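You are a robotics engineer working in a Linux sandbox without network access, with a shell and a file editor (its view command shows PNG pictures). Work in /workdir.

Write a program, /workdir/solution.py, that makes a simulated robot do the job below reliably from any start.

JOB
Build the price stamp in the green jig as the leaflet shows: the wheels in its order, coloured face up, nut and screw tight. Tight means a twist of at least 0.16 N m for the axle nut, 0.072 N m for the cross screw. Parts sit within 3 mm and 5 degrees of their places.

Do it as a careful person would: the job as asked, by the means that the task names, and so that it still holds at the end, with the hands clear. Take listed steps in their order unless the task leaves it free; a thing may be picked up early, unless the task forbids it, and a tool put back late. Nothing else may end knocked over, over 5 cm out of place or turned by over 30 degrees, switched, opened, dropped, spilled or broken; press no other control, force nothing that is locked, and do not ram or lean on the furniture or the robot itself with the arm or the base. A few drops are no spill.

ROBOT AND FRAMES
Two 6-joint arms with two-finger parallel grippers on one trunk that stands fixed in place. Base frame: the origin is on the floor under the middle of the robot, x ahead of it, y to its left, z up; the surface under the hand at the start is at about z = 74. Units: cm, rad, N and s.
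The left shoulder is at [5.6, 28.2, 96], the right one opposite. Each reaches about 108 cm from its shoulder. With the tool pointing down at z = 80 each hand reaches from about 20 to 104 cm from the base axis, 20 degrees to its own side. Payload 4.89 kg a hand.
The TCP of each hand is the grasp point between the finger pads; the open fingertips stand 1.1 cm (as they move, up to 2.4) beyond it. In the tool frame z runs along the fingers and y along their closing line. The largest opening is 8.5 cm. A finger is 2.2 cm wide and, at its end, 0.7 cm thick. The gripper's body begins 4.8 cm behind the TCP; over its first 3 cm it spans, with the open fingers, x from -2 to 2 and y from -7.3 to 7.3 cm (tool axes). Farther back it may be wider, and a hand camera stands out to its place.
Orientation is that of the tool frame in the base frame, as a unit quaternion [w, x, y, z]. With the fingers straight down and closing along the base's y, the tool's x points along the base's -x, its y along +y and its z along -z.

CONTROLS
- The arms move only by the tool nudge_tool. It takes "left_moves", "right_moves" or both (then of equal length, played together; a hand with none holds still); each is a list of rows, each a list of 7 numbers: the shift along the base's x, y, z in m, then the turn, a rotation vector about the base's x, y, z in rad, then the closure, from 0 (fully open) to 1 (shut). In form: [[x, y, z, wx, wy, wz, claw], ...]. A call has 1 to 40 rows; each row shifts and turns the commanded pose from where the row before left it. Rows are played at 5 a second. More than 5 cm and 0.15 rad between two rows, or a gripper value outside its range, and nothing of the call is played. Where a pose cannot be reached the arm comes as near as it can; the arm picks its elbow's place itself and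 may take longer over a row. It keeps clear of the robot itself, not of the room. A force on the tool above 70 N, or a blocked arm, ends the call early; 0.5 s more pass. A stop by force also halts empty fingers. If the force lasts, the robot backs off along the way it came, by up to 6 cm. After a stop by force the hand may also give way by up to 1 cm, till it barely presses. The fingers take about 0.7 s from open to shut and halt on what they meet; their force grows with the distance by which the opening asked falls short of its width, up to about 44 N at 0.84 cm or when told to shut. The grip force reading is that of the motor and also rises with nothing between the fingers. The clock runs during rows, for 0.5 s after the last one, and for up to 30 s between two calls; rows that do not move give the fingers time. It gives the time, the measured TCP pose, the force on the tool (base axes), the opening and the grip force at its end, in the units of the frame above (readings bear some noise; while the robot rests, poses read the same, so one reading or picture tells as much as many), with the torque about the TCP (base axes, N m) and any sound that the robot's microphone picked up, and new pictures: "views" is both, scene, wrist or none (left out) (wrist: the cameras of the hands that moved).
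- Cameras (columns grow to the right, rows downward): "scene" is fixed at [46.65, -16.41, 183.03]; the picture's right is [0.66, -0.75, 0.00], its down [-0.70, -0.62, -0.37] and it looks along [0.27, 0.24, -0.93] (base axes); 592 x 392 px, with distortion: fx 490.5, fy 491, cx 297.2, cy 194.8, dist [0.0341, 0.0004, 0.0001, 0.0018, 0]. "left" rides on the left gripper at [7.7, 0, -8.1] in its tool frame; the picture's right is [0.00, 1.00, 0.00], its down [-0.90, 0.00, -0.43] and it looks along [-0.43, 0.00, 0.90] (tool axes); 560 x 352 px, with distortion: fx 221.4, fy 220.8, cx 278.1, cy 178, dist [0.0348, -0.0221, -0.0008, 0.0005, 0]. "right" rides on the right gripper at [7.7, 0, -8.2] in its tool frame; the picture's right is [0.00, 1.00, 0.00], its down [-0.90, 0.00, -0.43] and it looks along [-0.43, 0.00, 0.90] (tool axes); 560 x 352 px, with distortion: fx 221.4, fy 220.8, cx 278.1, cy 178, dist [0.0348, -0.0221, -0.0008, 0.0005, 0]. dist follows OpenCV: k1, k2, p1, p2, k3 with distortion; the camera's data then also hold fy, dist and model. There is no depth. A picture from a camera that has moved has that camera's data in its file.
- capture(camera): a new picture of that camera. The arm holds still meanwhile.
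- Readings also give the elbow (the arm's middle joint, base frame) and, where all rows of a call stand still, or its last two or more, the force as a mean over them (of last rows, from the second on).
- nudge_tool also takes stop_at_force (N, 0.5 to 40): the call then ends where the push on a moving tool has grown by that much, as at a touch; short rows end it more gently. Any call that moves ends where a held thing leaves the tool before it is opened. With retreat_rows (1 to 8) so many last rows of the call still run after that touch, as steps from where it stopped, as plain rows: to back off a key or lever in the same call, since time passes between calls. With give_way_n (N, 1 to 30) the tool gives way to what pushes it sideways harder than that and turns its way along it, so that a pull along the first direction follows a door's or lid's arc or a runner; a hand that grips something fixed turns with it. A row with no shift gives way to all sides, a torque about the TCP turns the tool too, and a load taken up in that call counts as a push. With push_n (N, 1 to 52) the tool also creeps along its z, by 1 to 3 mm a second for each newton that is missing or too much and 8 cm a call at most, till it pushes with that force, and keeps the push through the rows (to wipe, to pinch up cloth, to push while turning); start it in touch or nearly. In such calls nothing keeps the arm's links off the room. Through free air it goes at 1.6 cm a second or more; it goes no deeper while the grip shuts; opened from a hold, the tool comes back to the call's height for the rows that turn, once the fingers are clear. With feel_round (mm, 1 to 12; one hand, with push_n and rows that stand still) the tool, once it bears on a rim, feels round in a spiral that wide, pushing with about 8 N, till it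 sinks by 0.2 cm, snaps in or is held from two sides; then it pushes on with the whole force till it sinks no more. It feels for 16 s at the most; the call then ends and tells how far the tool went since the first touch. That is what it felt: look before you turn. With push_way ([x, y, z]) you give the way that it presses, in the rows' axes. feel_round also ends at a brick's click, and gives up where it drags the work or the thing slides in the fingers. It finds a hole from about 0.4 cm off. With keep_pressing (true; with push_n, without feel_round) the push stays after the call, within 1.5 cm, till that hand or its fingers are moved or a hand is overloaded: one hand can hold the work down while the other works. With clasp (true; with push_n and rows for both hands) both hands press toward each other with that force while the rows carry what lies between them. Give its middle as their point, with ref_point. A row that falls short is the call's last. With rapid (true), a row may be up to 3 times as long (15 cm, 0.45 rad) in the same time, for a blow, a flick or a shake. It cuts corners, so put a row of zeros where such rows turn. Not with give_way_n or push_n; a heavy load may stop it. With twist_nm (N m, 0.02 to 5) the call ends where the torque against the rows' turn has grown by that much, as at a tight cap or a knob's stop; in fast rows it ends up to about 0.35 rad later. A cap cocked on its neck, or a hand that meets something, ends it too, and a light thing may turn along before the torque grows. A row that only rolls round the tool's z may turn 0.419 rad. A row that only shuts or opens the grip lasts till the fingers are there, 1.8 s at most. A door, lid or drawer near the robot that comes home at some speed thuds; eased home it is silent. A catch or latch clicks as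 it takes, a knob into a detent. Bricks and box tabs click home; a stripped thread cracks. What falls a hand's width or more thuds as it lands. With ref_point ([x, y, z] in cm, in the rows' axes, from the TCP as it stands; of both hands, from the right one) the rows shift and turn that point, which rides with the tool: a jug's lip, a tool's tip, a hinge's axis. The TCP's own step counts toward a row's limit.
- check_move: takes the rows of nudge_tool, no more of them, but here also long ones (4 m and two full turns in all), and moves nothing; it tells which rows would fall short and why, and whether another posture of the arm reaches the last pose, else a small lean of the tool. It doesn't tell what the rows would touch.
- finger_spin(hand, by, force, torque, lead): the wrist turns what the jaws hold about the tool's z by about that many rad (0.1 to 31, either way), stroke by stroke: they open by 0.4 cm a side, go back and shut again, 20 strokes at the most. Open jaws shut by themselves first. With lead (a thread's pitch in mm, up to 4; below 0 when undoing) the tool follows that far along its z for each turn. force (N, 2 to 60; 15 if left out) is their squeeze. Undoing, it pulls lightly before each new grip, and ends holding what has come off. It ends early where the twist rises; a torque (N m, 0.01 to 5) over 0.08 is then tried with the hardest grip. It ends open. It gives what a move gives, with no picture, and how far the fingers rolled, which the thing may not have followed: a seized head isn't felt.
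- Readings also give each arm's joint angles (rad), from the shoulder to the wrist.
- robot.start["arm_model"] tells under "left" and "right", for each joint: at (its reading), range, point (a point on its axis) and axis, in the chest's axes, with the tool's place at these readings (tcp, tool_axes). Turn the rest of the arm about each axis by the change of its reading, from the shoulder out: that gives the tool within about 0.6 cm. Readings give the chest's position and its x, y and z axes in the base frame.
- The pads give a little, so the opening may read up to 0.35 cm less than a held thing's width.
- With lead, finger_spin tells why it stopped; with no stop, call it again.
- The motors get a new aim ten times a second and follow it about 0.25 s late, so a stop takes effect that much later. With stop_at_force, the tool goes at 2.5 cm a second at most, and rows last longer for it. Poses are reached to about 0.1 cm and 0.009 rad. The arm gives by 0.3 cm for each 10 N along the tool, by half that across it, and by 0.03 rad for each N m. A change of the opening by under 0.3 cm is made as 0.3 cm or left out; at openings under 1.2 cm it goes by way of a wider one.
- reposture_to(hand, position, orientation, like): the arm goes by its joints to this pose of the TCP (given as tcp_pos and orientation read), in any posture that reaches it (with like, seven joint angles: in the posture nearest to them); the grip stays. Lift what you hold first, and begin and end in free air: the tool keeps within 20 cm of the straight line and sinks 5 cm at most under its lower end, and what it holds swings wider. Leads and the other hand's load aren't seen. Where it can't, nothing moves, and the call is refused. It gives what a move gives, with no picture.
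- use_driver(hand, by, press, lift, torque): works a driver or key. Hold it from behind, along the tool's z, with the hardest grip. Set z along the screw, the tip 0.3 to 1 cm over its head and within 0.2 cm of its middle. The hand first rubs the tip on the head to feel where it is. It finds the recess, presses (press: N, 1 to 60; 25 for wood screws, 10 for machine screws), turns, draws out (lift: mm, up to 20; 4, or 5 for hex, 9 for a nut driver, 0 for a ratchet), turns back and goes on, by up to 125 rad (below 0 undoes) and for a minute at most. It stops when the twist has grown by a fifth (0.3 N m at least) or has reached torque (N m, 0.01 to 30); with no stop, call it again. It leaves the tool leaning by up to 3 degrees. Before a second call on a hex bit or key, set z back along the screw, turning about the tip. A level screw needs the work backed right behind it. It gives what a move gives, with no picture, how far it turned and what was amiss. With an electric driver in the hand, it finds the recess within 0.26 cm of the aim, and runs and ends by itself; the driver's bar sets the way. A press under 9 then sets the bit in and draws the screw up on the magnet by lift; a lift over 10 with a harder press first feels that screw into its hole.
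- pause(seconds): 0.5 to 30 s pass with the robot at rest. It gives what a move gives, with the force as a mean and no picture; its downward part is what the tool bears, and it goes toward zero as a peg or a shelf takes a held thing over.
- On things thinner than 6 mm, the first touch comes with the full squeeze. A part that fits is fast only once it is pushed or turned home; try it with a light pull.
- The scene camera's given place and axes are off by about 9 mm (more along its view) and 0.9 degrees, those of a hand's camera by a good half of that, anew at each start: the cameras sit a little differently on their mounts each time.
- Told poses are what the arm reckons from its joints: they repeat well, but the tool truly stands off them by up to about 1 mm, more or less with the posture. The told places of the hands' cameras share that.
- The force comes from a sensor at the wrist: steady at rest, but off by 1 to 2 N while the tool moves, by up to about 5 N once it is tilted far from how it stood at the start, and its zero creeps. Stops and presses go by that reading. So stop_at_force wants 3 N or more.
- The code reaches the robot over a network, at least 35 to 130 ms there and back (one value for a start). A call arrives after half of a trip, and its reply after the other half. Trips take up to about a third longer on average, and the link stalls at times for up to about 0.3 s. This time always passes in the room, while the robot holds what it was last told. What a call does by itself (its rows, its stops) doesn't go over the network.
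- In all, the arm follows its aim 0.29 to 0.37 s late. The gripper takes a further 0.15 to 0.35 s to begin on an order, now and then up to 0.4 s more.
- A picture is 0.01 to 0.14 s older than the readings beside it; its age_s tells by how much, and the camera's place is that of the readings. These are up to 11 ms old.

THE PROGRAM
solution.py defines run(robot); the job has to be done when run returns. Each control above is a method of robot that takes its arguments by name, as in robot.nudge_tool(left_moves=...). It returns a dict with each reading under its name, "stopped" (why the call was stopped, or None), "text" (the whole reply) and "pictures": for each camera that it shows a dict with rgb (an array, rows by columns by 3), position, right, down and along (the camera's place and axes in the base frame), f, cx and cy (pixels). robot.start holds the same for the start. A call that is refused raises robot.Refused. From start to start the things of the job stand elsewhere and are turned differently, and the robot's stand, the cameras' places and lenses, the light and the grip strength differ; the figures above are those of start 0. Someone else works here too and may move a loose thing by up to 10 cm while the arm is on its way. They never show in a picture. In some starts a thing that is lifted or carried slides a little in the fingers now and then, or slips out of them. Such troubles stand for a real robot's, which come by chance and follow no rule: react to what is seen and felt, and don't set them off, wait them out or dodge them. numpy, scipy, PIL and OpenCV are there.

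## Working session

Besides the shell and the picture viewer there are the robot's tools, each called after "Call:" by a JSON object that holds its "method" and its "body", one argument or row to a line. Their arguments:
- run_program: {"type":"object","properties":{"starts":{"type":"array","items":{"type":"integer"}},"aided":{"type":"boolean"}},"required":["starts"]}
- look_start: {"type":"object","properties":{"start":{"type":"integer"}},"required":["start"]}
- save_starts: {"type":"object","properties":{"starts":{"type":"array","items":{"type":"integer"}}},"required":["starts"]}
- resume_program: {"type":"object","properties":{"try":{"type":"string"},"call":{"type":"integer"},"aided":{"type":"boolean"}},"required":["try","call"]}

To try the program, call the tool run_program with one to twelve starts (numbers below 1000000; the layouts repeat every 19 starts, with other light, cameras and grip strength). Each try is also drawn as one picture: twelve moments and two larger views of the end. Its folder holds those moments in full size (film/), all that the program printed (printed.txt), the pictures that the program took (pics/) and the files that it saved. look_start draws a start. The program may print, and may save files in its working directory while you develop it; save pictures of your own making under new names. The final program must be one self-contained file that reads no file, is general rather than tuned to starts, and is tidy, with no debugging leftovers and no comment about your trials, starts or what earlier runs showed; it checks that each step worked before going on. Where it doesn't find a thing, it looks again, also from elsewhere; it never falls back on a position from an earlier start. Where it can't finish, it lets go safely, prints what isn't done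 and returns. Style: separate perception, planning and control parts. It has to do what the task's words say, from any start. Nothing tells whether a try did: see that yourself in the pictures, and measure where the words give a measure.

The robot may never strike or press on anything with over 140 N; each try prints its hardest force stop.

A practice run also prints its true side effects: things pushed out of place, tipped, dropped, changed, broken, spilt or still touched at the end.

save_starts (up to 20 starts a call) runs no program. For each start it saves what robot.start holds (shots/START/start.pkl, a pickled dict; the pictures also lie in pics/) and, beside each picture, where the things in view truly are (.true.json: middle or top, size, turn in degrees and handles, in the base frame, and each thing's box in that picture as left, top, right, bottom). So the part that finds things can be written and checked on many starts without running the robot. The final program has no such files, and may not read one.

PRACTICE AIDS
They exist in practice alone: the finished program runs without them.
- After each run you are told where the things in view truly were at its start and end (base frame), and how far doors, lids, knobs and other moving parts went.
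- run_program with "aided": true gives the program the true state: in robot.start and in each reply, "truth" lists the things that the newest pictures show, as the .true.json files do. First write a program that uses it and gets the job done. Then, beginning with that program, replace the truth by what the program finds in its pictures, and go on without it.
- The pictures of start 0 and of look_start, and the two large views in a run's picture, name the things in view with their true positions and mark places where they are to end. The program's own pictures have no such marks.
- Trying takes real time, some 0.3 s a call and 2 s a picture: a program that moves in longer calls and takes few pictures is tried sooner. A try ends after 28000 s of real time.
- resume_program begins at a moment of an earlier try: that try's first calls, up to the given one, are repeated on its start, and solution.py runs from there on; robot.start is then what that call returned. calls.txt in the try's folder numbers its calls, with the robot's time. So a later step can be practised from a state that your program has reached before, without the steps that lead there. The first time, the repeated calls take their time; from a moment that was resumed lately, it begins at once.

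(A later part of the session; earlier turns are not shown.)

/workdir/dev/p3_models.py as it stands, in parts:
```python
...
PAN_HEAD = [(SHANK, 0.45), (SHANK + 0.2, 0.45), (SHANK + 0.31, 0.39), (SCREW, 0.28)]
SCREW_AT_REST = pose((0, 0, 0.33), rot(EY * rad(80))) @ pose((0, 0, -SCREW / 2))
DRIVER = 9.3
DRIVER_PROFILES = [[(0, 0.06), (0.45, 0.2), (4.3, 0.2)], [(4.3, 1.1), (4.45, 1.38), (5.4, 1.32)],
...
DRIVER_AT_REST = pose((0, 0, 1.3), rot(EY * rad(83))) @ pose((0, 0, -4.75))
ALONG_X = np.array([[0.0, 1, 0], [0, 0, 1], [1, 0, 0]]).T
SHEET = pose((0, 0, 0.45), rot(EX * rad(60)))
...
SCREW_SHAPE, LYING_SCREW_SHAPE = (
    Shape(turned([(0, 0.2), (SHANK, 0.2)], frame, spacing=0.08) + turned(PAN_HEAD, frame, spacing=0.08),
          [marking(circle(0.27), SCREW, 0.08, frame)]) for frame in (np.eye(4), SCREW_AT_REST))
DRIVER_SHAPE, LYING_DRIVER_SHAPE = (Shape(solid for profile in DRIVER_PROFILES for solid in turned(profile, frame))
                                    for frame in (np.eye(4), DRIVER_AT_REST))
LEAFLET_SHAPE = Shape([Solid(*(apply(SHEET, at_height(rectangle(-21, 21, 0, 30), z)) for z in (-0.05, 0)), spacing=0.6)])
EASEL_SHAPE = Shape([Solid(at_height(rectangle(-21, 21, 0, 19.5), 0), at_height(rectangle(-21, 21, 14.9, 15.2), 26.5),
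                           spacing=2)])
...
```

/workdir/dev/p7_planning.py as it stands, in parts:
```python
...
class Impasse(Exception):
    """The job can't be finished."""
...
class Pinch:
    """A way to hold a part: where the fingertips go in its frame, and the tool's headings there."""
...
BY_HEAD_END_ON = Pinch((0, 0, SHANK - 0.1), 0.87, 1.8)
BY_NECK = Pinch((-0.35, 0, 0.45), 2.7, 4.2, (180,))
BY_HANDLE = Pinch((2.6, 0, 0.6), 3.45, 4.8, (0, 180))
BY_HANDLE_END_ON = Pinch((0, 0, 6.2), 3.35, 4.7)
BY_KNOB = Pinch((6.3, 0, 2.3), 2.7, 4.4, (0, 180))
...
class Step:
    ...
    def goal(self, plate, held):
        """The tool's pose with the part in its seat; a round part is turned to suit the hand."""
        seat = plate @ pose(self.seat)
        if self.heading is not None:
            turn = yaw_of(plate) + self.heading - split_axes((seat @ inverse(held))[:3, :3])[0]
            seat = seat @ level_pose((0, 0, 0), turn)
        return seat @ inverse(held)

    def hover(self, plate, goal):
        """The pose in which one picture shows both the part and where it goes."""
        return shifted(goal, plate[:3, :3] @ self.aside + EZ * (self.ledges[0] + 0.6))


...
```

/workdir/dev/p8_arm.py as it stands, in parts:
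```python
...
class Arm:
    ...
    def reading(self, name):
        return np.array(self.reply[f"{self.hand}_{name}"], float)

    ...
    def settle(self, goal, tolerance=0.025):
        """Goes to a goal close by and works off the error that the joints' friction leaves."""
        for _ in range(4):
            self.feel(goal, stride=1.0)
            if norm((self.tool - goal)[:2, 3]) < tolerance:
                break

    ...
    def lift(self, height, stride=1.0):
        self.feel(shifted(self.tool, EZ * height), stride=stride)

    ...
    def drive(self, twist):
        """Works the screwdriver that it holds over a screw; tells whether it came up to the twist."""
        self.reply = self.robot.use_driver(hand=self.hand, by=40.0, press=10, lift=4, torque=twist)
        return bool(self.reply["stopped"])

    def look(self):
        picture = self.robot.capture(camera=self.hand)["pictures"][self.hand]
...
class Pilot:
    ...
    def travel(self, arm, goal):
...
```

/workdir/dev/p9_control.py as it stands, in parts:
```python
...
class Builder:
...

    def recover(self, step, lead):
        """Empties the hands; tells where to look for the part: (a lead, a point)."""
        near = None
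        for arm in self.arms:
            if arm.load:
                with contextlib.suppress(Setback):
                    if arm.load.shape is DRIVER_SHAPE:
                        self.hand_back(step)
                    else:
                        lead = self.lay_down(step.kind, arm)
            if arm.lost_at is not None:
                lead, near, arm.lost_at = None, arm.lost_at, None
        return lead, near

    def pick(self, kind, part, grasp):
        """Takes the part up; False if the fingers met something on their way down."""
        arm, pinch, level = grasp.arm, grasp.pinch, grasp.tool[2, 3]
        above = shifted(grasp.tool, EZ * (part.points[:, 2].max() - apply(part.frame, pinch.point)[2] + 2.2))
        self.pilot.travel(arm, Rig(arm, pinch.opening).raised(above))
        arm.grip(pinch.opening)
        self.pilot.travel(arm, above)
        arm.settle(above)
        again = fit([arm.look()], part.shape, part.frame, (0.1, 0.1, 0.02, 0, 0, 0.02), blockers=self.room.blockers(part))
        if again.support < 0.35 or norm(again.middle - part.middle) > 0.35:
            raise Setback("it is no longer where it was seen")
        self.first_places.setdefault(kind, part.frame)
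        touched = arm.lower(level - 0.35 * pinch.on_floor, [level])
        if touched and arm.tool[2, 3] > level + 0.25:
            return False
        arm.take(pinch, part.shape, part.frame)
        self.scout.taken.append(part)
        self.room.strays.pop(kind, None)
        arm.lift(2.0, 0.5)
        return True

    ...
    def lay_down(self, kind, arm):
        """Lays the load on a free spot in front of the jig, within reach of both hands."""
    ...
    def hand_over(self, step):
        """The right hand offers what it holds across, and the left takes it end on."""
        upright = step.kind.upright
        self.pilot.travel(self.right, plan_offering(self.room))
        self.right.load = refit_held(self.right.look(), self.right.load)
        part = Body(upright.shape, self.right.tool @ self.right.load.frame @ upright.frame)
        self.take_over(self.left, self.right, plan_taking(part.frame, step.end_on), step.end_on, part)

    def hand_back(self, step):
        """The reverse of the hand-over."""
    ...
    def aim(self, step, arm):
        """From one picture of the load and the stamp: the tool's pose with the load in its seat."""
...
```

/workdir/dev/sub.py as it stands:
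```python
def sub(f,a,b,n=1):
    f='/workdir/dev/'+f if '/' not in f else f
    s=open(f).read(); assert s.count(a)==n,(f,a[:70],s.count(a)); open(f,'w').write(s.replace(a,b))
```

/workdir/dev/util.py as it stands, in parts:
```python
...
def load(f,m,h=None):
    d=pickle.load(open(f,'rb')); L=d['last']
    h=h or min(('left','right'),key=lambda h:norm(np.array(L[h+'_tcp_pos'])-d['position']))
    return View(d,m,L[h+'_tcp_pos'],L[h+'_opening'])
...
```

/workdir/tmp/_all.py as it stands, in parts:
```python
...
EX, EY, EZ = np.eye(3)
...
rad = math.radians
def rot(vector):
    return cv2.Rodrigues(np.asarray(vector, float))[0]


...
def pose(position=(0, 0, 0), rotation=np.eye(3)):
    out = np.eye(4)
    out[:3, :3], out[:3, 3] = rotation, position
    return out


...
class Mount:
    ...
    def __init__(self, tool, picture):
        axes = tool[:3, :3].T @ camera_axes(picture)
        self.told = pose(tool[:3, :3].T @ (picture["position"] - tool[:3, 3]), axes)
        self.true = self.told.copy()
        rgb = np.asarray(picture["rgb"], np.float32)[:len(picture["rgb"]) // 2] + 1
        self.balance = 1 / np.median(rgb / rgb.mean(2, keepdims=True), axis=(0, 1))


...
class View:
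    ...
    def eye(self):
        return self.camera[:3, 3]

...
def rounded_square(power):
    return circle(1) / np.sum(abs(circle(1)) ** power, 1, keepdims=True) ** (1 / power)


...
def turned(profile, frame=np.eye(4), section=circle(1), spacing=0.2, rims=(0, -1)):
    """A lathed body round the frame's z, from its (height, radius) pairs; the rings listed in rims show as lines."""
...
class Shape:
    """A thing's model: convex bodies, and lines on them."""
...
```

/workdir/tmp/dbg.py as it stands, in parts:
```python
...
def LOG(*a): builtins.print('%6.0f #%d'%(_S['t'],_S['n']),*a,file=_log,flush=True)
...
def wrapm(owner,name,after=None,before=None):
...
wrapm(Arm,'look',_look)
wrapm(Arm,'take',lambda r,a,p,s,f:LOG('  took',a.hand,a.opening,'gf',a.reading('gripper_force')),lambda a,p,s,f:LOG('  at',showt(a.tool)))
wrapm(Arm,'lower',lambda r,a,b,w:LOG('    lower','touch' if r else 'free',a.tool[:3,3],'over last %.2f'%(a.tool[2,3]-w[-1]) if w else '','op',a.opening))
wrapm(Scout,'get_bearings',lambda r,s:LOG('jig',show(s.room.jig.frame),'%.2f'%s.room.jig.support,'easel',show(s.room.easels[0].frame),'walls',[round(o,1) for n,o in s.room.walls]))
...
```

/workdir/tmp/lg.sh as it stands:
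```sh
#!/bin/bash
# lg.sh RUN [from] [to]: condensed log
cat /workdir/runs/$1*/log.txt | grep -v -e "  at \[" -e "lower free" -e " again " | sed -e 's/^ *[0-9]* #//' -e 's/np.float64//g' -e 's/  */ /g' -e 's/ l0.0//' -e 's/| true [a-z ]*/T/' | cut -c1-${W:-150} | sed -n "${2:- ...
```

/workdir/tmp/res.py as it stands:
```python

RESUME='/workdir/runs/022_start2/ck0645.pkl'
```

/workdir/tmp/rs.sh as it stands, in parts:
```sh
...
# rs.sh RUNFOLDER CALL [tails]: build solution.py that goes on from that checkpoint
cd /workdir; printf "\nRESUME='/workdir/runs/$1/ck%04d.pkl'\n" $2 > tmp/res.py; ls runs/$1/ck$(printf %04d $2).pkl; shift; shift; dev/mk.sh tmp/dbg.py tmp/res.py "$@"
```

View /workdir/tmp/a.png

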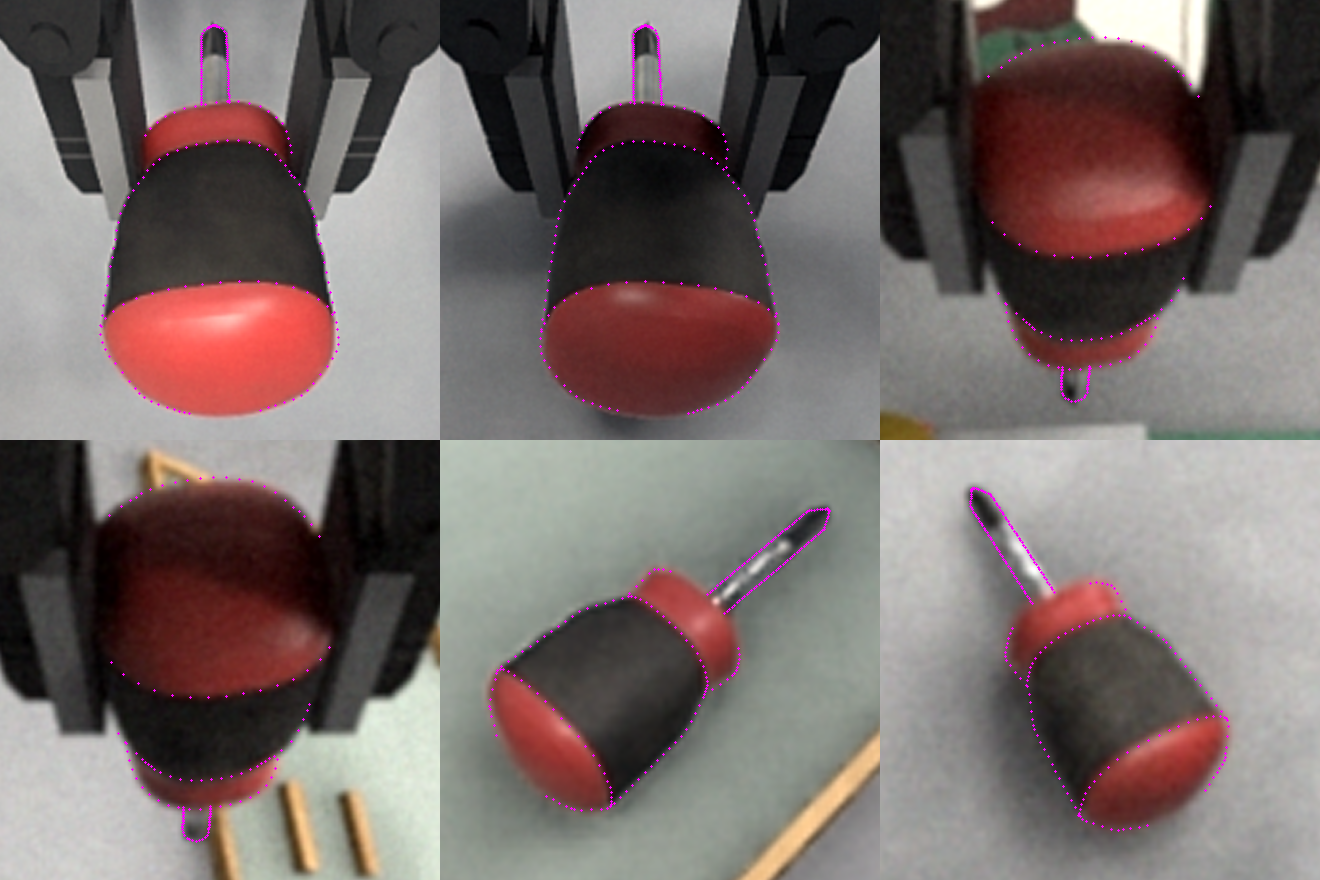

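```bash
cd /workdir; export OMP_NUM_THREADS=1 OPENBLAS_NUM_THREADS=1; python3 - <<'EOF'
exec(open('/workdir/dev/sub.py').read())
s=open('dev/p3_models.py').read()
i=s.index('DRIVER = 9.3'); j=s.index('ALONG_X = ')
s=s[:i]+'''DRIVER_SHAFT = [(0, 0.05), (0.43, 0.26), (4.27, 0.26)]
DRIVER_HANDLE = [(4.27, 1.16), (4.5, 1.42), (5.37, 1.32), (6.32, 1.67), (7.83, 1.75), (8.55, 1.78), (9.07, 1.38), (9.38, 0.77)]
DRIVER_AT_REST = pose((0, 0, 1.23), rot(EY * rad(84.5))) @ pose((0, 0, -4.75))
'''+s[j:]
i=s.index('DRIVER_SHAPE, LYING'); j=s.index('LEAFLET_SHAPE = ')
s=s[:i]+'''DRIVER_SHAPE, LYING_DRIVER_SHAPE = (
    Shape(turned(DRIVER_SHAFT, frame, spacing=0.1) + turned(DRIVER_HANDLE, frame, rounded_square(2.5) * (0.95, 1), rims=(2, 5)))
    for frame in (np.eye(4), DRIVER_AT_REST))
'''+s[j:]
open('dev/p3_models.py','w').write(s)
sub('dev/p3_models.py','turned(PAN_HEAD, frame, spacing=0.08)','turned(PAN_HEAD, frame, spacing=0.08, rims=(0,))')
sub('dev/p7_planning.py','Pinch((-0.35, 0, 0.45), 2.7, 4.2, (180,))','Pinch((-0.35, 0, 0.45), 2.95, 4.3, (180,))')
sub('dev/p7_planning.py','Pinch((2.6, 0, 0.6), 3.45, 4.8','Pinch((2.6, 0, 0.6), 3.5, 4.8')
sub('dev/p7_planning.py','Pinch((0, 0, 6.2), 3.35, 4.7)','Pinch((0, 0, 6.2), 3.25, 4.7)')
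s=open('dev/p9_control.py').read()
i=s.index('    def recover(self'); j=s.index('    def pick(self')
s=s[:i]+'''    def recover(self, step, lead):
        """Empties the hands; tells where to look for the part: (a lead, a point)."""
        if self.left.load and self.left.load.shape is DRIVER_SHAPE:
            with contextlib.suppress(Setback):
                self.hand_back(step)
        near = None
        for arm in self.arms:
            if arm.load:
                with contextlib.suppress(Setback):
                    lead = self.lay_down(step.kind, arm)
            if arm.load:
                raise Impasse(f"the {step.kind.name} could not be laid down")
            if arm.lost_at is not None:
                lead, near, arm.lost_at = None, arm.lost_at, None
        return lead, near

'''+s[j:]
open('dev/p9_control.py','w').write(s)
sub('dev/p8_arm.py','''        return bool(self.reply["stopped"])

    def look''','''        return "twist" in (self.reply["stopped"] or "")

    def look''')
sub('tmp/dbg.py',"wrapm(Arm,'lower'","wrapm(Arm,'grip',lambda r,a,o:o==0 and LOG('  shut',a.hand,a.opening,'gf',a.reading('gripper_force')))\nwrapm(Arm,'lower'")
sub('tmp/dbg.py',"lambda r,a,p,s,f:LOG('  took',a.hand,a.opening,'gf',a.reading('gripper_force'))","None")
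EOF
cat > tmp/e11.py <<'EOF'

def _tr(arm,tag):
    arm.look(); T={t['name']:t for t in _S['truth']}
    LOG('   ',tag,[(k[:6],T[k]['centre'],T[k]['yaw'],T[k]['tilt']) for k in ('cross screw','handle block','cover plate','stubby screwdriver') if k in T])
def _use(self,step,arm):
    self.hand_over(step); L=self.left
    for tq in (.11,.11,.11,.14,.18,.22,.3,.4):
        self.pilot.travel(L, step.hover(self.plate, step.goal(self.plate, L.load.frame)))
        L.settle(self.aim(step, L)); _tr(L,'before %.2f'%tq)
        L.drive(tq); _tr(L,'after'); L.lift(2.0)
    self.screw_tight=True; self.hand_back(step); _old_use(self,step,arm)
_old_use=Builder.use_screwdriver; Builder.use_screwdriver=_use
EOF
python3 tmp/t35.py >/dev/null 2>&1; tmp/rs.sh 022_start2 645 tmp/e11.py
```

```text
runs/022_start2/ck0645.pkl
```

Call:
{"method": "resume_program", "body": {
  "try": "022_start2",
  "call": 645,
  "aided": true
}}

```text
start 2: the program ran to its end; ended at 2249 s after 291 calls; force stops 0; side effects: none; picture: runs/026_start2/film.png
truly, at the start (base frame, cm): axle plate middle [65.0, -15.8, 78.7], turned -78.0 degrees; handle block middle [75.6, 14.8, 76.9], turned -148.0 degrees; cover plate middle [58.8, -16.8, 75.5], turned -78.0 degrees; type wheel middle [62.5, 33.2, 74.9], turned 91.0 degrees; spacer middle [76.4, 44.2, 75.5], turned -90.0 degrees; type wheel middle [44.2, 24.1, 74.4], turned 119.0 degrees; spacer middle [76.4, 38.4, 75.5], turned -90.0 degrees; type wheel middle [51.8, 14.4, 74.4], turned -161.0 degrees; spacer middle [76.4, 32.6, 75.5], turned -90.0 degrees; type wheel middle [60.3, 16.1, 74.4], turned -137.0 degrees; spacer middle [76.4, 26.8, 75.5], turned -90.0 degrees; type wheel middle [81.8, 56.7, 74.4], turned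 -13.0 degrees; axle nut middle [60.9, 1.8, 74.7], turned 110.0 degrees; cross screw middle [93.0, -16.5, 74.4], turned -12.0 degrees; stubby screwdriver middle [61.1, -28.1, 76.1], turned -78.0 degrees; frame tray middle [66.5, -21.8, 75.1], turned -78.0 degrees
truly, at the end (base frame, cm): axle plate middle [69.8, 11.2, 79.2], turned -90.0 degrees; handle block middle [69.8, 6.1, 78.5], turned -91.0 degrees; cover plate middle [69.9, 11.2, 81.8], turned -88.0 degrees; type wheel middle [69.8, 13.5, 75.8], turned -5.0 degrees; type wheel middle [69.8, 13.5, 77.1], turned 34.0 degrees; type wheel middle [69.8, 13.5, 78.4], turned -171.0 degrees; type wheel middle [69.8, 13.5, 79.7], turned 78.0 degrees; type wheel middle [69.8, 13.5, 81.0], turned -171.0 degrees; axle nut middle [69.8, 13.5, 82.7], turned 110.0 degrees; cross screw middle [69.9, 9.2, 81.5], turned -150.0 degrees; stubby screwdriver middle [61.3, -28.0, 76.1], turned -80.0 degrees; letter s block middle [62.0, -47.9, 75.7], turned -94.0 degrees; frame tray middle [66.5, -21.8, 75.1], turned -78.0 degrees; type wheel tray middle [68.8, 35.5, 74.8], turned -90.0 degrees; letter y block middle [62.0, -53.3, 75.7], turned -90.0 degrees; letter t block middle [68.8, -47.9, 75.7], turned -86.0 degrees
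cross screw: the part slipped out of the fingers; trying again
built
```

```bash
cd /workdir; W=260 tmp/lg.sh 026 | sed 's/np.float32//g' | grep -v "STOP use_dr"
```

```text
645 STEP cross screw 
672 survey (93, (0, 0)) [647, 649, 651, 653, 655, 657, 662, 664, 666, 668, 670, 672]
672 leads cross screw 12 [([93.0, -17.0], (0.78)), ([62.0, -32.0], (0.22)), ([72.0, -17.0], (0.2)), ([71.0, -51.0], (0.13))] 10s
677 seen cross screw [ 93.01 -16.45 74. ] y168.0 s0.78 [675, 677] T[93.0, -16.5, 74.4] y-12.0 l79
677 grasp right [ 92.98 -16.6 76.63] h78 t18 w 1.81 STAGE leeway 9.00 0 0.0s
684 lower touch [ 93.01 -16.61 76.58] over last -0.05 op 2.88
685 shut right 1.8 gf 26.9
686 lay at [54.64 7.43 76.62] h30 t18 0.3s
689 lower touch [54.72 7.52 76.63] over last 0.01 op 1.8
699 seen cross screw [54.98 7.56 74. ] y124.0 s0.71 [696, 699] T[55.0, 7.6, 74.3] y-4.0 l80
699 grasp right [55.54 6.73 76.41] h-56 t0 w 0.4 direct leeway 4.74 0 0.0s
709 lower touch [55.55 6.79 76.43] over last 0.02 op 1.52
710 shut right 0.36 gf 22.6
711 STOP nudge_tool stopped in row 4 (right hand): the held thing left the tool; the commanded pose is now the measured one
711 PRINT cross screw: the part slipped out of the fingers; trying again
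717 leads cross screw 2 [([55.0, 8.0], (0.86))] 2s
723 seen cross screw [54.87 7.64 74. ] y123.0 s0.72 [720, 723] T[54.9, 7.7, 74.3] y1.0 l80
723 grasp right [55.41 6.8 76.41] h-57 t0 w 0.4 direct leeway 4.91 0 0.0s
733 lower touch [55.48 6.77 76.4 ] over last -0.01 op 1.56
734 shut right 0.4 gf 23.1
737 held 737 [0.08 0.04 0. ] [-0. 0. -0.] s0.66
746 shut left 0.88 gf 26.6
754 held 754 [ 0.11 0.11 -0. ] [ 0. -0. -0.] s0.67
754 goal [69.89 9.23 84.92] h1 t0 seat [69.78 9.35 81.13] y90.3
759 lower touch [69.9 9.27 85.44] over last 0.52 op 0.88
765 lower touch [69.99 9.21 85.43] over last 0.51 op 0.88
771 lower touch [69.84 9.27 84.94] over last 0.02 op 0.88
777 spin 10.263 7 [69.81, 9.17, 84.79] [1.5, -0.2, 1.2] [0.02, 0.18, 0.0] op 1.48
778 spin 16.005 7 [69.8, 9.26, 84.63] [1.9, 0.1, 0.5] [-0.02, 0.25, 0.01] op 1.48
779 STOP finger_spin the twist at the wrist rose to the torque asked for
779 spin 11.135 7 [69.86, 9.34, 84.46] [1.5, 0.0, 0.5] [-0.01, 0.18, -0.01] op 1.48
786 check [69.54 9.29 80.45] y89.9 l7.0 off [-0.09 0.17 -0.1 ] s0.76 [784, 786] T[69.8, 9.2, 81.5] y-72.0 l0
786 STEP screwdriver 
786 leads screwdriver 12 [([61.0, -28.0], 0.66), ([61.0, -27.0], 0.31), ([73.0, 5.0], 0.0), ([76.0, -53.0], 0.0)] 10s
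793 seen screwdriver [ 61.05 -27.95 74.5 ] y100.4 l0.2 s0.90 [791, 793] T[61.1, -28.1, 76.1] y-78.0 l0
793 grasp right [ 61.11 -28.28 77.3 ] h-80 t0 w 2.95 direct leeway 1.20 442 0.0s
801 shut right 2.92 gf 26.7
804 held 804 [ 0.01 -0.24 -0.08] [12.14 0.53 -1.14] s0.81
813 shut left 3.12 gf 27.1
820 held 820 [0.03 0.16 0. ] [-0.54 -0.22 0.49] s0.77
820 goal [69.75 9.19 91.52] h1 t1 seat [69.71 9.26 82.91] y102.4
823 before 0.11 [('cross ', [69.8, 9.2, 81.5], -72.0, 0), ('handle', [69.6, 6.1, 78.5], -93.0, 0), ('cover ', [69.8, 11.2, 81.8], -89.0, 0), ('stubby', [69.8, 8.8, 87.6], -85.0, 83)]
824 driver [69.96, 9.28, 90.8] [1.1, 0.3, 1.2] [0.03, 0.12, -0.01] op 3.12 turned: 0.052 / stopped: the twist has grown
825 after [('cross ', [69.8, 9.2, 81.5], -90.0, 0), ('handle', [69.5, 6.1, 78.5], -94.0, 0), ('cover ', [69.8, 11.2, 81.8], -91.0, 0), ('stubby', [69.9, 8.9, 86.9], -101.0, 83)]
828 held 828 [0.02 0. 0. ] [-0. 0.15 0.74] s0.86
828 goal [69.76 9.16 91.52] h-0 t1 seat [69.72 9.24 82.91] y100.5
833 before 0.11 [('cross ', [69.8, 9.2, 81.5], -90.0, 0), ('handle', [69.5, 6.1, 78.5], -94.0, 0), ('cover ', [69.8, 11.2, 81.8], -91.0, 0), ('stubby', [69.9, 8.8, 87.6], -85.0, 83)]
834 driver [69.89, 9.17, 90.8] [1.6, 0.1, 2.3] [-0.01, 0.22, 0.02] op 3.12 turned: 0.052 / stopped: the twist has grown
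835 after [('cross ', [69.8, 9.2, 81.5], -100.0, 0), ('handle', [69.5, 6.1, 78.5], -94.0, 0), ('cover ', [69.8, 11.2, 81.8], -91.0, 0), ('stubby', [69.7, 8.8, 86.9], -112.0, 83)]
838 held 838 [-0.01 -0.03 0. ] [ 0.19 -0.01 0.83] s0.84
838 goal [69.77 9.14 91.53] h-0 t1 seat [69.74 9.21 82.91] y99.7
843 before 0.11 [('cross ', [69.8, 9.2, 81.5], -100.0, 0), ('handle', [69.5, 6.1, 78.5], -94.0, 0), ('cover ', [69.8, 11.2, 81.8], -91.0, 0), ('stubby', [69.9, 8.8, 87.6], -84.0, 83)]
844 driver [69.94, 9.16, 90.8] [1.2, -0.1, 1.5] [0.13, 0.17, 0.01] op 3.12 turned: 0.052 / stopped: the twist has grown
845 after [('cross ', [69.8, 9.2, 81.5], -109.0, 0), ('handle', [69.5, 6.1, 78.5], -94.0, 0), ('cover ', [69.8, 11.2, 81.8], -91.0, 0), ('stubby', [69.7, 8.8, 86.9], -121.0, 83)]
848 held 848 [-0. 0.01 0. ] [-0.04 0.02 0.88] s0.82
848 goal [69.74 9.14 91.53] h-0 t1 seat [69.72 9.22 82.91] y98.8
853 before 0.14 [('cross ', [69.8, 9.2, 81.5], -109.0, 0), ('handle', [69.5, 6.1, 78.5], -94.0, 0), ('cover ', [69.8, 11.2, 81.8], -91.0, 0), ('stubby', [69.8, 8.9, 87.7], -84.0, 83)]
854 driver [69.89, 9.2, 90.81] [1.5, 0.2, 1.8] [-0.01, 0.2, 0.01] op 3.12 turned: 0.052 / stopped: the twist has grown
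855 after [('cross ', [69.8, 9.2, 81.5], -118.0, 0), ('handle', [69.5, 6.1, 78.5], -94.0, 0), ('cover ', [69.8, 11.2, 81.8], -91.0, 0), ('stubby', [69.6, 8.9, 86.9], -129.0, 83)]
858 held 858 [ 0.01 -0.05 0. ] [ 0.33 0.09 -0.11] s0.81
858 goal [69.76 9.16 91.53] h-0 t0 seat [69.74 9.24 82.91] y99.2
861 before 0.18 [('cross ', [69.8, 9.2, 81.5], -118.0, 0), ('handle', [69.5, 6.1, 78.5], -94.0, 0), ('cover ', [69.8, 11.2, 81.8], -91.0, 0), ('stubby', [69.8, 8.8, 87.6], -81.0, 84)]
862 driver [69.9, 9.27, 90.8] [1.8, 0.5, 1.6] [-0.04, 0.15, 0.0] op 3.12 turned: 0.052 / stopped: the twist has grown
863 after [('cross ', [69.8, 9.2, 81.5], -128.0, 0), ('handle', [69.5, 6.1, 78.5], -94.0, 0), ('cover ', [69.8, 11.2, 81.8], -91.0, 0), ('stubby', [69.6, 9.0, 86.9], -137.0, 82)]
866 held 866 [-0.01 -0.01 0. ] [ 0.08 -0.08 -0.2 ] s0.80
866 goal [69.75 9.13 91.54] h-0 t0 seat [69.73 9.22 82.91] y99.1
871 before 0.22 [('cross ', [69.8, 9.2, 81.5], -128.0, 0), ('handle', [69.5, 6.1, 78.5], -94.0, 0), ('cover ', [69.8, 11.2, 81.8], -91.0, 0), ('stubby', [69.8, 8.9, 87.7], -85.0, 83)]
872 driver [69.89, 9.14, 90.79] [2.3, 0.0, 1.8] [-0.04, 0.23, 0.0] op 3.12 turned: 0.052 / stopped: the twist has grown
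873 after [('cross ', [69.8, 9.2, 81.5], -137.0, 0), ('handle', [69.5, 6.1, 78.5], -94.0, 0), ('cover ', [69.8, 11.2, 81.8], -91.0, 0), ('stubby', [69.6, 9.0, 86.9], -149.0, 83)]
876 held 876 [0.02 0. 0. ] [-0.01 0.12 0.45] s0.85
876 goal [69.73 9.14 91.54] h-0 t0 seat [69.71 9.23 82.91] y98.6
881 before 0.30 [('cross ', [69.8, 9.2, 81.5], -137.0, 0), ('handle', [69.5, 6.1, 78.5], -94.0, 0), ('cover ', [69.8, 11.2, 81.8], -91.0, 0), ('stubby', [69.8, 8.9, 87.6], -83.0, 84)]
882 driver [69.83, 9.22, 90.81] [1.6, 0.2, 1.5] [-0.05, 0.14, 0.01] op 3.12 turned: 0.052 / stopped: the twist has grown
883 after [('cross ', [69.8, 9.2, 81.5], -146.0, 0), ('handle', [69.5, 6.1, 78.5], -94.0, 0), ('cover ', [69.8, 11.2, 81.8], -91.0, 0), ('stubby', [69.5, 9.1, 86.9], -153.0, 83)]
886 held 886 [ 0. -0.01 0. ] [ 0.04 0.07 -0.17] s0.86
886 goal [69.74 9.14 91.54] h-0 t0 seat [69.73 9.22 82.91] y98.9
891 before 0.40 [('cross ', [69.8, 9.2, 81.5], -146.0, 0), ('handle', [69.5, 6.1, 78.5], -94.0, 0), ('cover ', [69.8, 11.2, 81.8], -91.0, 0), ('stubby', [69.8, 8.8, 87.6], -83.0, 83)]
892 driver [69.85, 9.26, 90.8] [1.5, 0.5, 1.7] [-0.07, 0.14, 0.01] op 3.12 turned: 0.035 / stopped: the twist has grown
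893 after [('cross ', [69.8, 9.2, 81.5], -153.0, 0), ('handle', [69.5, 6.1, 78.5], -94.0, 0), ('cover ', [69.8, 11.2, 81.8], -91.0, 0), ('stubby', [69.5, 9.1, 86.9], -161.0, 83)]
896 held 896 [-0.02 0.02 -0. ] [-0.08 -0.06 -0.08] s0.73
902 shut right 2.76 gf 26.9
907 held 907 [-0.09 0.01 -0.02] [ 0.1 -0.91 -0.02] s0.76
911 lower touch [ 61.14 -28.42 77.32] over last 0.07 op 2.76
919 check [69.74 9.31 75.34] y-94.3 l0.1 off [-0.12 -0.06 -0.02] s0.90 [917, 919] T[69.5, 6.1, 78.5] y-94.0 l0
927 shut left 2.81 gf 27.0
935 check [69.84 9.29 75.29] y-91.0 l0.4 off [ 0.02 0.1 -0.05] s0.80 [933, 935] T[69.8, 6.1, 78.5] y-91.0 l1
935 PRINT built
```

```bash
cd /workdir; ls; ls dev tmp | head -150; wc -l dev/p*.py; cat dev/mk.sh; cat tmp/rs.sh; cat tmp/dbg.py
```

```text
dev
pics
runs
shots
solution.py
start0
tmp
dev:
explib.py
mk.sh
p0_geometry.py
p1_camera.py
p2_solids.py
p3_models.py
p4_fitting.py
p5_finding.py
p5z_parts.py
p6_kinematics.py
p7_planning.py
p8_arm.py
p9_control.py
sub.py
util.py
view.py
xlib.py

tmp:
_all.py
a.png
b.png
c1.py
cal.pkl
dbg.py
e1.py
e10.py
e11.py
e2.py
e3.py
e4.py
e5.py
e6.py
e7.py
e8.py
e9.py
leaf.pkl
lg.sh
m0.pkl
m0.png
m1.png
m2.png
m5.pkl
m6.pkl
meas.py
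o1
o2
res.py
rs.sh
t1.py
t10.py
t11.py
t12.py
t13.py
t14.py
t15.py
t16.py
t17.py
t18.py
t19.py
t2.py
t20.py
t21.py
t22.py
t23.py
t24.py
t25.py
t26.py
t3.py
t30.py
t31.py
t32.py
t33.py
t34.py
t35.py
t36.py
t37.py
t38.py
t39.py
t4.py
t5.py
t6.py
t7.py
t8.py
t9.py
v.py
    81 dev/p0_geometry.py
    75 dev/p1_camera.py
   124 dev/p2_solids.py
    71 dev/p3_models.py
   203 dev/p4_fitting.py
   171 dev/p5_finding.py
   307 dev/p5z_parts.py
    77 dev/p6_kinematics.py
   334 dev/p7_planning.py
   147 dev/p8_arm.py
   469 dev/p9_control.py
  2059 total
#!/bin/bash
# mk.sh tail.py : parts + an experiment -> solution.py
cd /workdir; cat dev/p[0-9]*_*.py "$@" > solution.py; python3 -c "import ast;ast.parse(open('/workdir/solution.py').read())"
#!/bin/bash
# rs.sh RUNFOLDER CALL [tails]: build solution.py that goes on from that checkpoint
cd /workdir; printf "\nRESUME='/workdir/runs/$1/ck%04d.pkl'\n" $2 > tmp/res.py; ls runs/$1/ck$(printf %04d $2).pkl; shift; shift; dev/mk.sh tmp/dbg.py tmp/res.py "$@"


# ---- dev logging (not part of the final program)
import pickle, time, builtins, traceback
np.set_printoptions(precision=2,suppress=True,linewidth=200)
_log=open('log.txt','w'); _S={'t':0,'truth':{},'n':0,'views':[]}
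def LOG(*a): builtins.print('%6.0f #%d'%(_S['t'],_S['n']),*a,file=_log,flush=True)
def print(*a): builtins.print(*a); LOG('PRINT',*a)
def show(F): return '%s y%.1f l%.1f'%(F[:3,3],np.degrees(yaw_of(F)),np.degrees(lean_of(F)))
def showt(T): h,s=split_axes(T[:3,:3]); return '%s h%.0f t%.0f'%(T[:3,3],np.degrees(h),np.degrees(norm(s)))
class Rec:
    def __init__(s,robot): s.r=robot; s.start=robot.start; s.Refused=robot.Refused
    def __getattr__(s,k):
        def f(**kw):
            r=getattr(s.r,k)(**kw); _S['n']+=1; _S['t']=r.get('t',_S['t'])
            st=r.get('stopped')
            if st and 'changed by as much' not in st: LOG('   STOP',k,st[:150])
            for line in r.get('text','').split('\n'):
                if any(w in line.lower() for w in ('sound','heard','thud','click','crack','short')): LOG('   TEXT',line[:200])
            if k=='finger_spin':
                h=kw['hand']; LOG('   spin',r.get('fingers rolled'),r.get('strokes'),r[h+'_tcp_pos'],r[h+'_wrist_force'],r[h+'_torque'],'op',r[h+'_opening'])
            if k=='use_driver':
                h=kw['hand']; LOG('   driver',r[h+'_tcp_pos'],r[h+'_wrist_force'],r[h+'_torque'],'op',r[h+'_opening'],' / '.join(l for l in r['text'].split('\n') if not l.startswith(('left_','right_','chest','t:','left joints','right joints'))))
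            _S.setdefault('tz',[]).append((r.get('left_torque') or [0]*3)[2])
            if r.get('truth'): _S['truth']=r['truth']
            return r
        return f
def wrapm(owner,name,after=None,before=None):
    old=getattr(owner,name) if not isinstance(owner,dict) else owner[name]
    static=not isinstance(owner,dict) and isinstance(owner.__dict__[name],staticmethod)
    def new(*a,**k):
        if before: before(*a,**k)
        t0=time.process_time()
        r=old(*a,**k)
        _S['dt']=time.process_time()-t0
        if after: after(r,*a,**k)
        return r
    if isinstance(owner,dict): owner[name]=new
    else: setattr(owner,name,staticmethod(new) if static else new)
def near_truth(p):
    if not _S['truth']: return ''
    t=min(_S['truth'],key=lambda t:norm(np.array(t['centre'])-p)); return '| true %s %s y%s l%s'%(t['name'],t['centre'],t['yaw'],t['tilt'])
def _look(v,arm):
    v.hand=arm.hand; v.n=_S['n']
    pickle.dump(dict(rgb=np.clip(v.rgb,0,255).astype(np.uint8),tool=v.tool,opening=v.opening,focal=v.focal,centre=v.centre,dist=v.dist,true=v.mount.true,told=v.mount.told,load=arm.load and arm.load.frame,truth=_S['truth']),open('w%04d.pkl'%v.n,'wb'))
_G=globals()
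wrapm(Arm,'look',_look)
wrapm(Arm,'take',None,lambda a,p,s,f:LOG('  at',showt(a.tool)))
wrapm(Arm,'grip',lambda r,a,o:o==0 and LOG('  shut',a.hand,a.opening,'gf',a.reading('gripper_force')))
wrapm(Arm,'lower',lambda r,a,b,w:LOG('    lower','touch' if r else 'free',a.tool[:3,3],'over last %.2f'%(a.tool[2,3]-w[-1]) if w else '','op',a.opening))
wrapm(Scout,'get_bearings',lambda r,s:LOG('jig',show(s.room.jig.frame),'%.2f'%s.room.jig.support,'easel',show(s.room.easels[0].frame),'walls',[round(o,1) for n,o in s.room.walls]))
wrapm(Scout,'read_leaflet',lambda r,s:LOG('order',r))
wrapm(Scout,'survey',lambda r,s,*a:LOG('survey',a,[v.n for v in s.survey_views]))
wrapm(Kind,'grounded',lambda r,k,vs,*a:LOG(' seen',k.name,show(r.frame),'s%.2f'%r.support,[v.n for v in vs],near_truth(r.middle)))
wrapm(HandleBlock,'grounded',lambda r,k,vs,*a:LOG(' seen',k.name,show(r.frame),'s%.2f'%r.support,[v.n for v in vs],near_truth(r.middle)))
wrapm(_G,'fit',lambda r,vs,sh,f,sp,**k:sp[:3]==(.1,.1,.02) and LOG('  again',(r.frame-f)[:3,3],'s%.2f'%r.support))
wrapm(Scout,'check',lambda r,s,p,*a:LOG('  check',show(r[0].frame),'off',offset_between(p.frame,r[0].frame)[:3],'s%.2f'%r[0].support,[v.n for v in r[1]],near_truth(r[0].middle)))
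wrapm(_G,'candidates',lambda r,k,vs,*a:LOG(' leads',k.name,len(vs),[(np.round(b.middle[:2]).tolist(),round(b.support,2)) for b in r[:4]],'%.0fs'%_S['dt']))
wrapm(_G,'plan_grasp',lambda g,room,arms,step,plate,part,cl:LOG(' grasp',g.arm.hand,showt(g.tool),'w',g.pinch.width,'direct' if g.direct else 'STAGE','leeway %.2f'%Rig(g.arm,g.pinch.opening).leeway(g.tool,np.vstack([room.points(part),cl])),len(cl),'%.1fs'%_S['dt']))
wrapm(_G,'plan_laying',lambda r,*a:LOG(' lay at',showt(r),'%.1fs'%_S['dt']))
wrapm(_G,'refit_held',lambda r,v,l:LOG('  held',v.n,(r.frame-l.frame)[:3,3],np.degrees(rotvec(r.frame[:3,:3]@l.frame[:3,:3].T)),'s%.2f'%r.support))
wrapm(Builder,'aim',lambda r,b,step,arm:LOG('  goal',showt(r),'seat',show(r@arm.load.frame)))
wrapm(Builder,'nest',lambda r,a,g:LOG('  nest %.2f'%r,a.reading('wrist_force')))
_named={id(v):k for k,v in list(_G.items()) if isinstance(v,(Shape,Kind,Pinch,type)) and not k.startswith('_') and getattr(v,'__module__',None)==Shape.__module__}
_named.update({id(v):('W',k) for k,v in WHEELS.items()})
class _P(pickle.Pickler):
    def persistent_id(s,o): return 'ROBOT' if isinstance(o,Rec) else _named.get(id(o))
class _U(pickle.Unpickler):
    def persistent_load(s,k): return s.robot if k=='ROBOT' else WHEELS[k[1]] if isinstance(k,tuple) else _G[k]
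def _step(b,step,m):
    LOG('STEP',step.kind.name,'' if m else 'aside')
    if m:
        vs=b.scout.survey_views; keep=[(v.rgb,v.cache) for v in vs]; replies=[a.reply for a in b.arms]
        for v in vs: v.rgb=np.clip(v.rgb,0,255).astype(np.uint8); v.cache={}
        for a in b.arms: a.reply={k:x for k,x in a.reply.items() if k.startswith(a.hand)}
        with open('ck%04d.pkl'%_S['n'],'wb') as f: _P(f).dump(b)
        for v,(rgb,c) in zip(vs,keep): v.rgb=rgb; v.cache=c
        for a,r in zip(b.arms,replies): a.reply=r
def restore(robot,path):
    with open(path,'rb') as f: u=_U(f); u.robot=robot; b=u.load()
    for v in b.scout.survey_views: v.rgb=v.rgb.astype(np.float32)
    fresh=assembly_steps(['red','blue','blue','yellow','yellow']); b.steps=fresh[-len(b.steps)-(b.steps[-1].kind is not SCREWDRIVER):]; b.__dict__.setdefault('first_places',{}); b.__dict__.setdefault('screw_tight',False)
    _S['n']=int(path[-8:-4]); return b
wrapm(Builder,'persist',None,_step)
_run=run
def run(robot):
    try:
        if 'RESUME' in _G:
            b=restore(Rec(robot),RESUME)
            try: b.assemble(); print('built')
            except (Setback,Impasse) as e: print('Stopped',e)
            b.stand_back()
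        else: _run(Rec(robot))
    except Exception: LOG(traceback.format_exc()); raise
```

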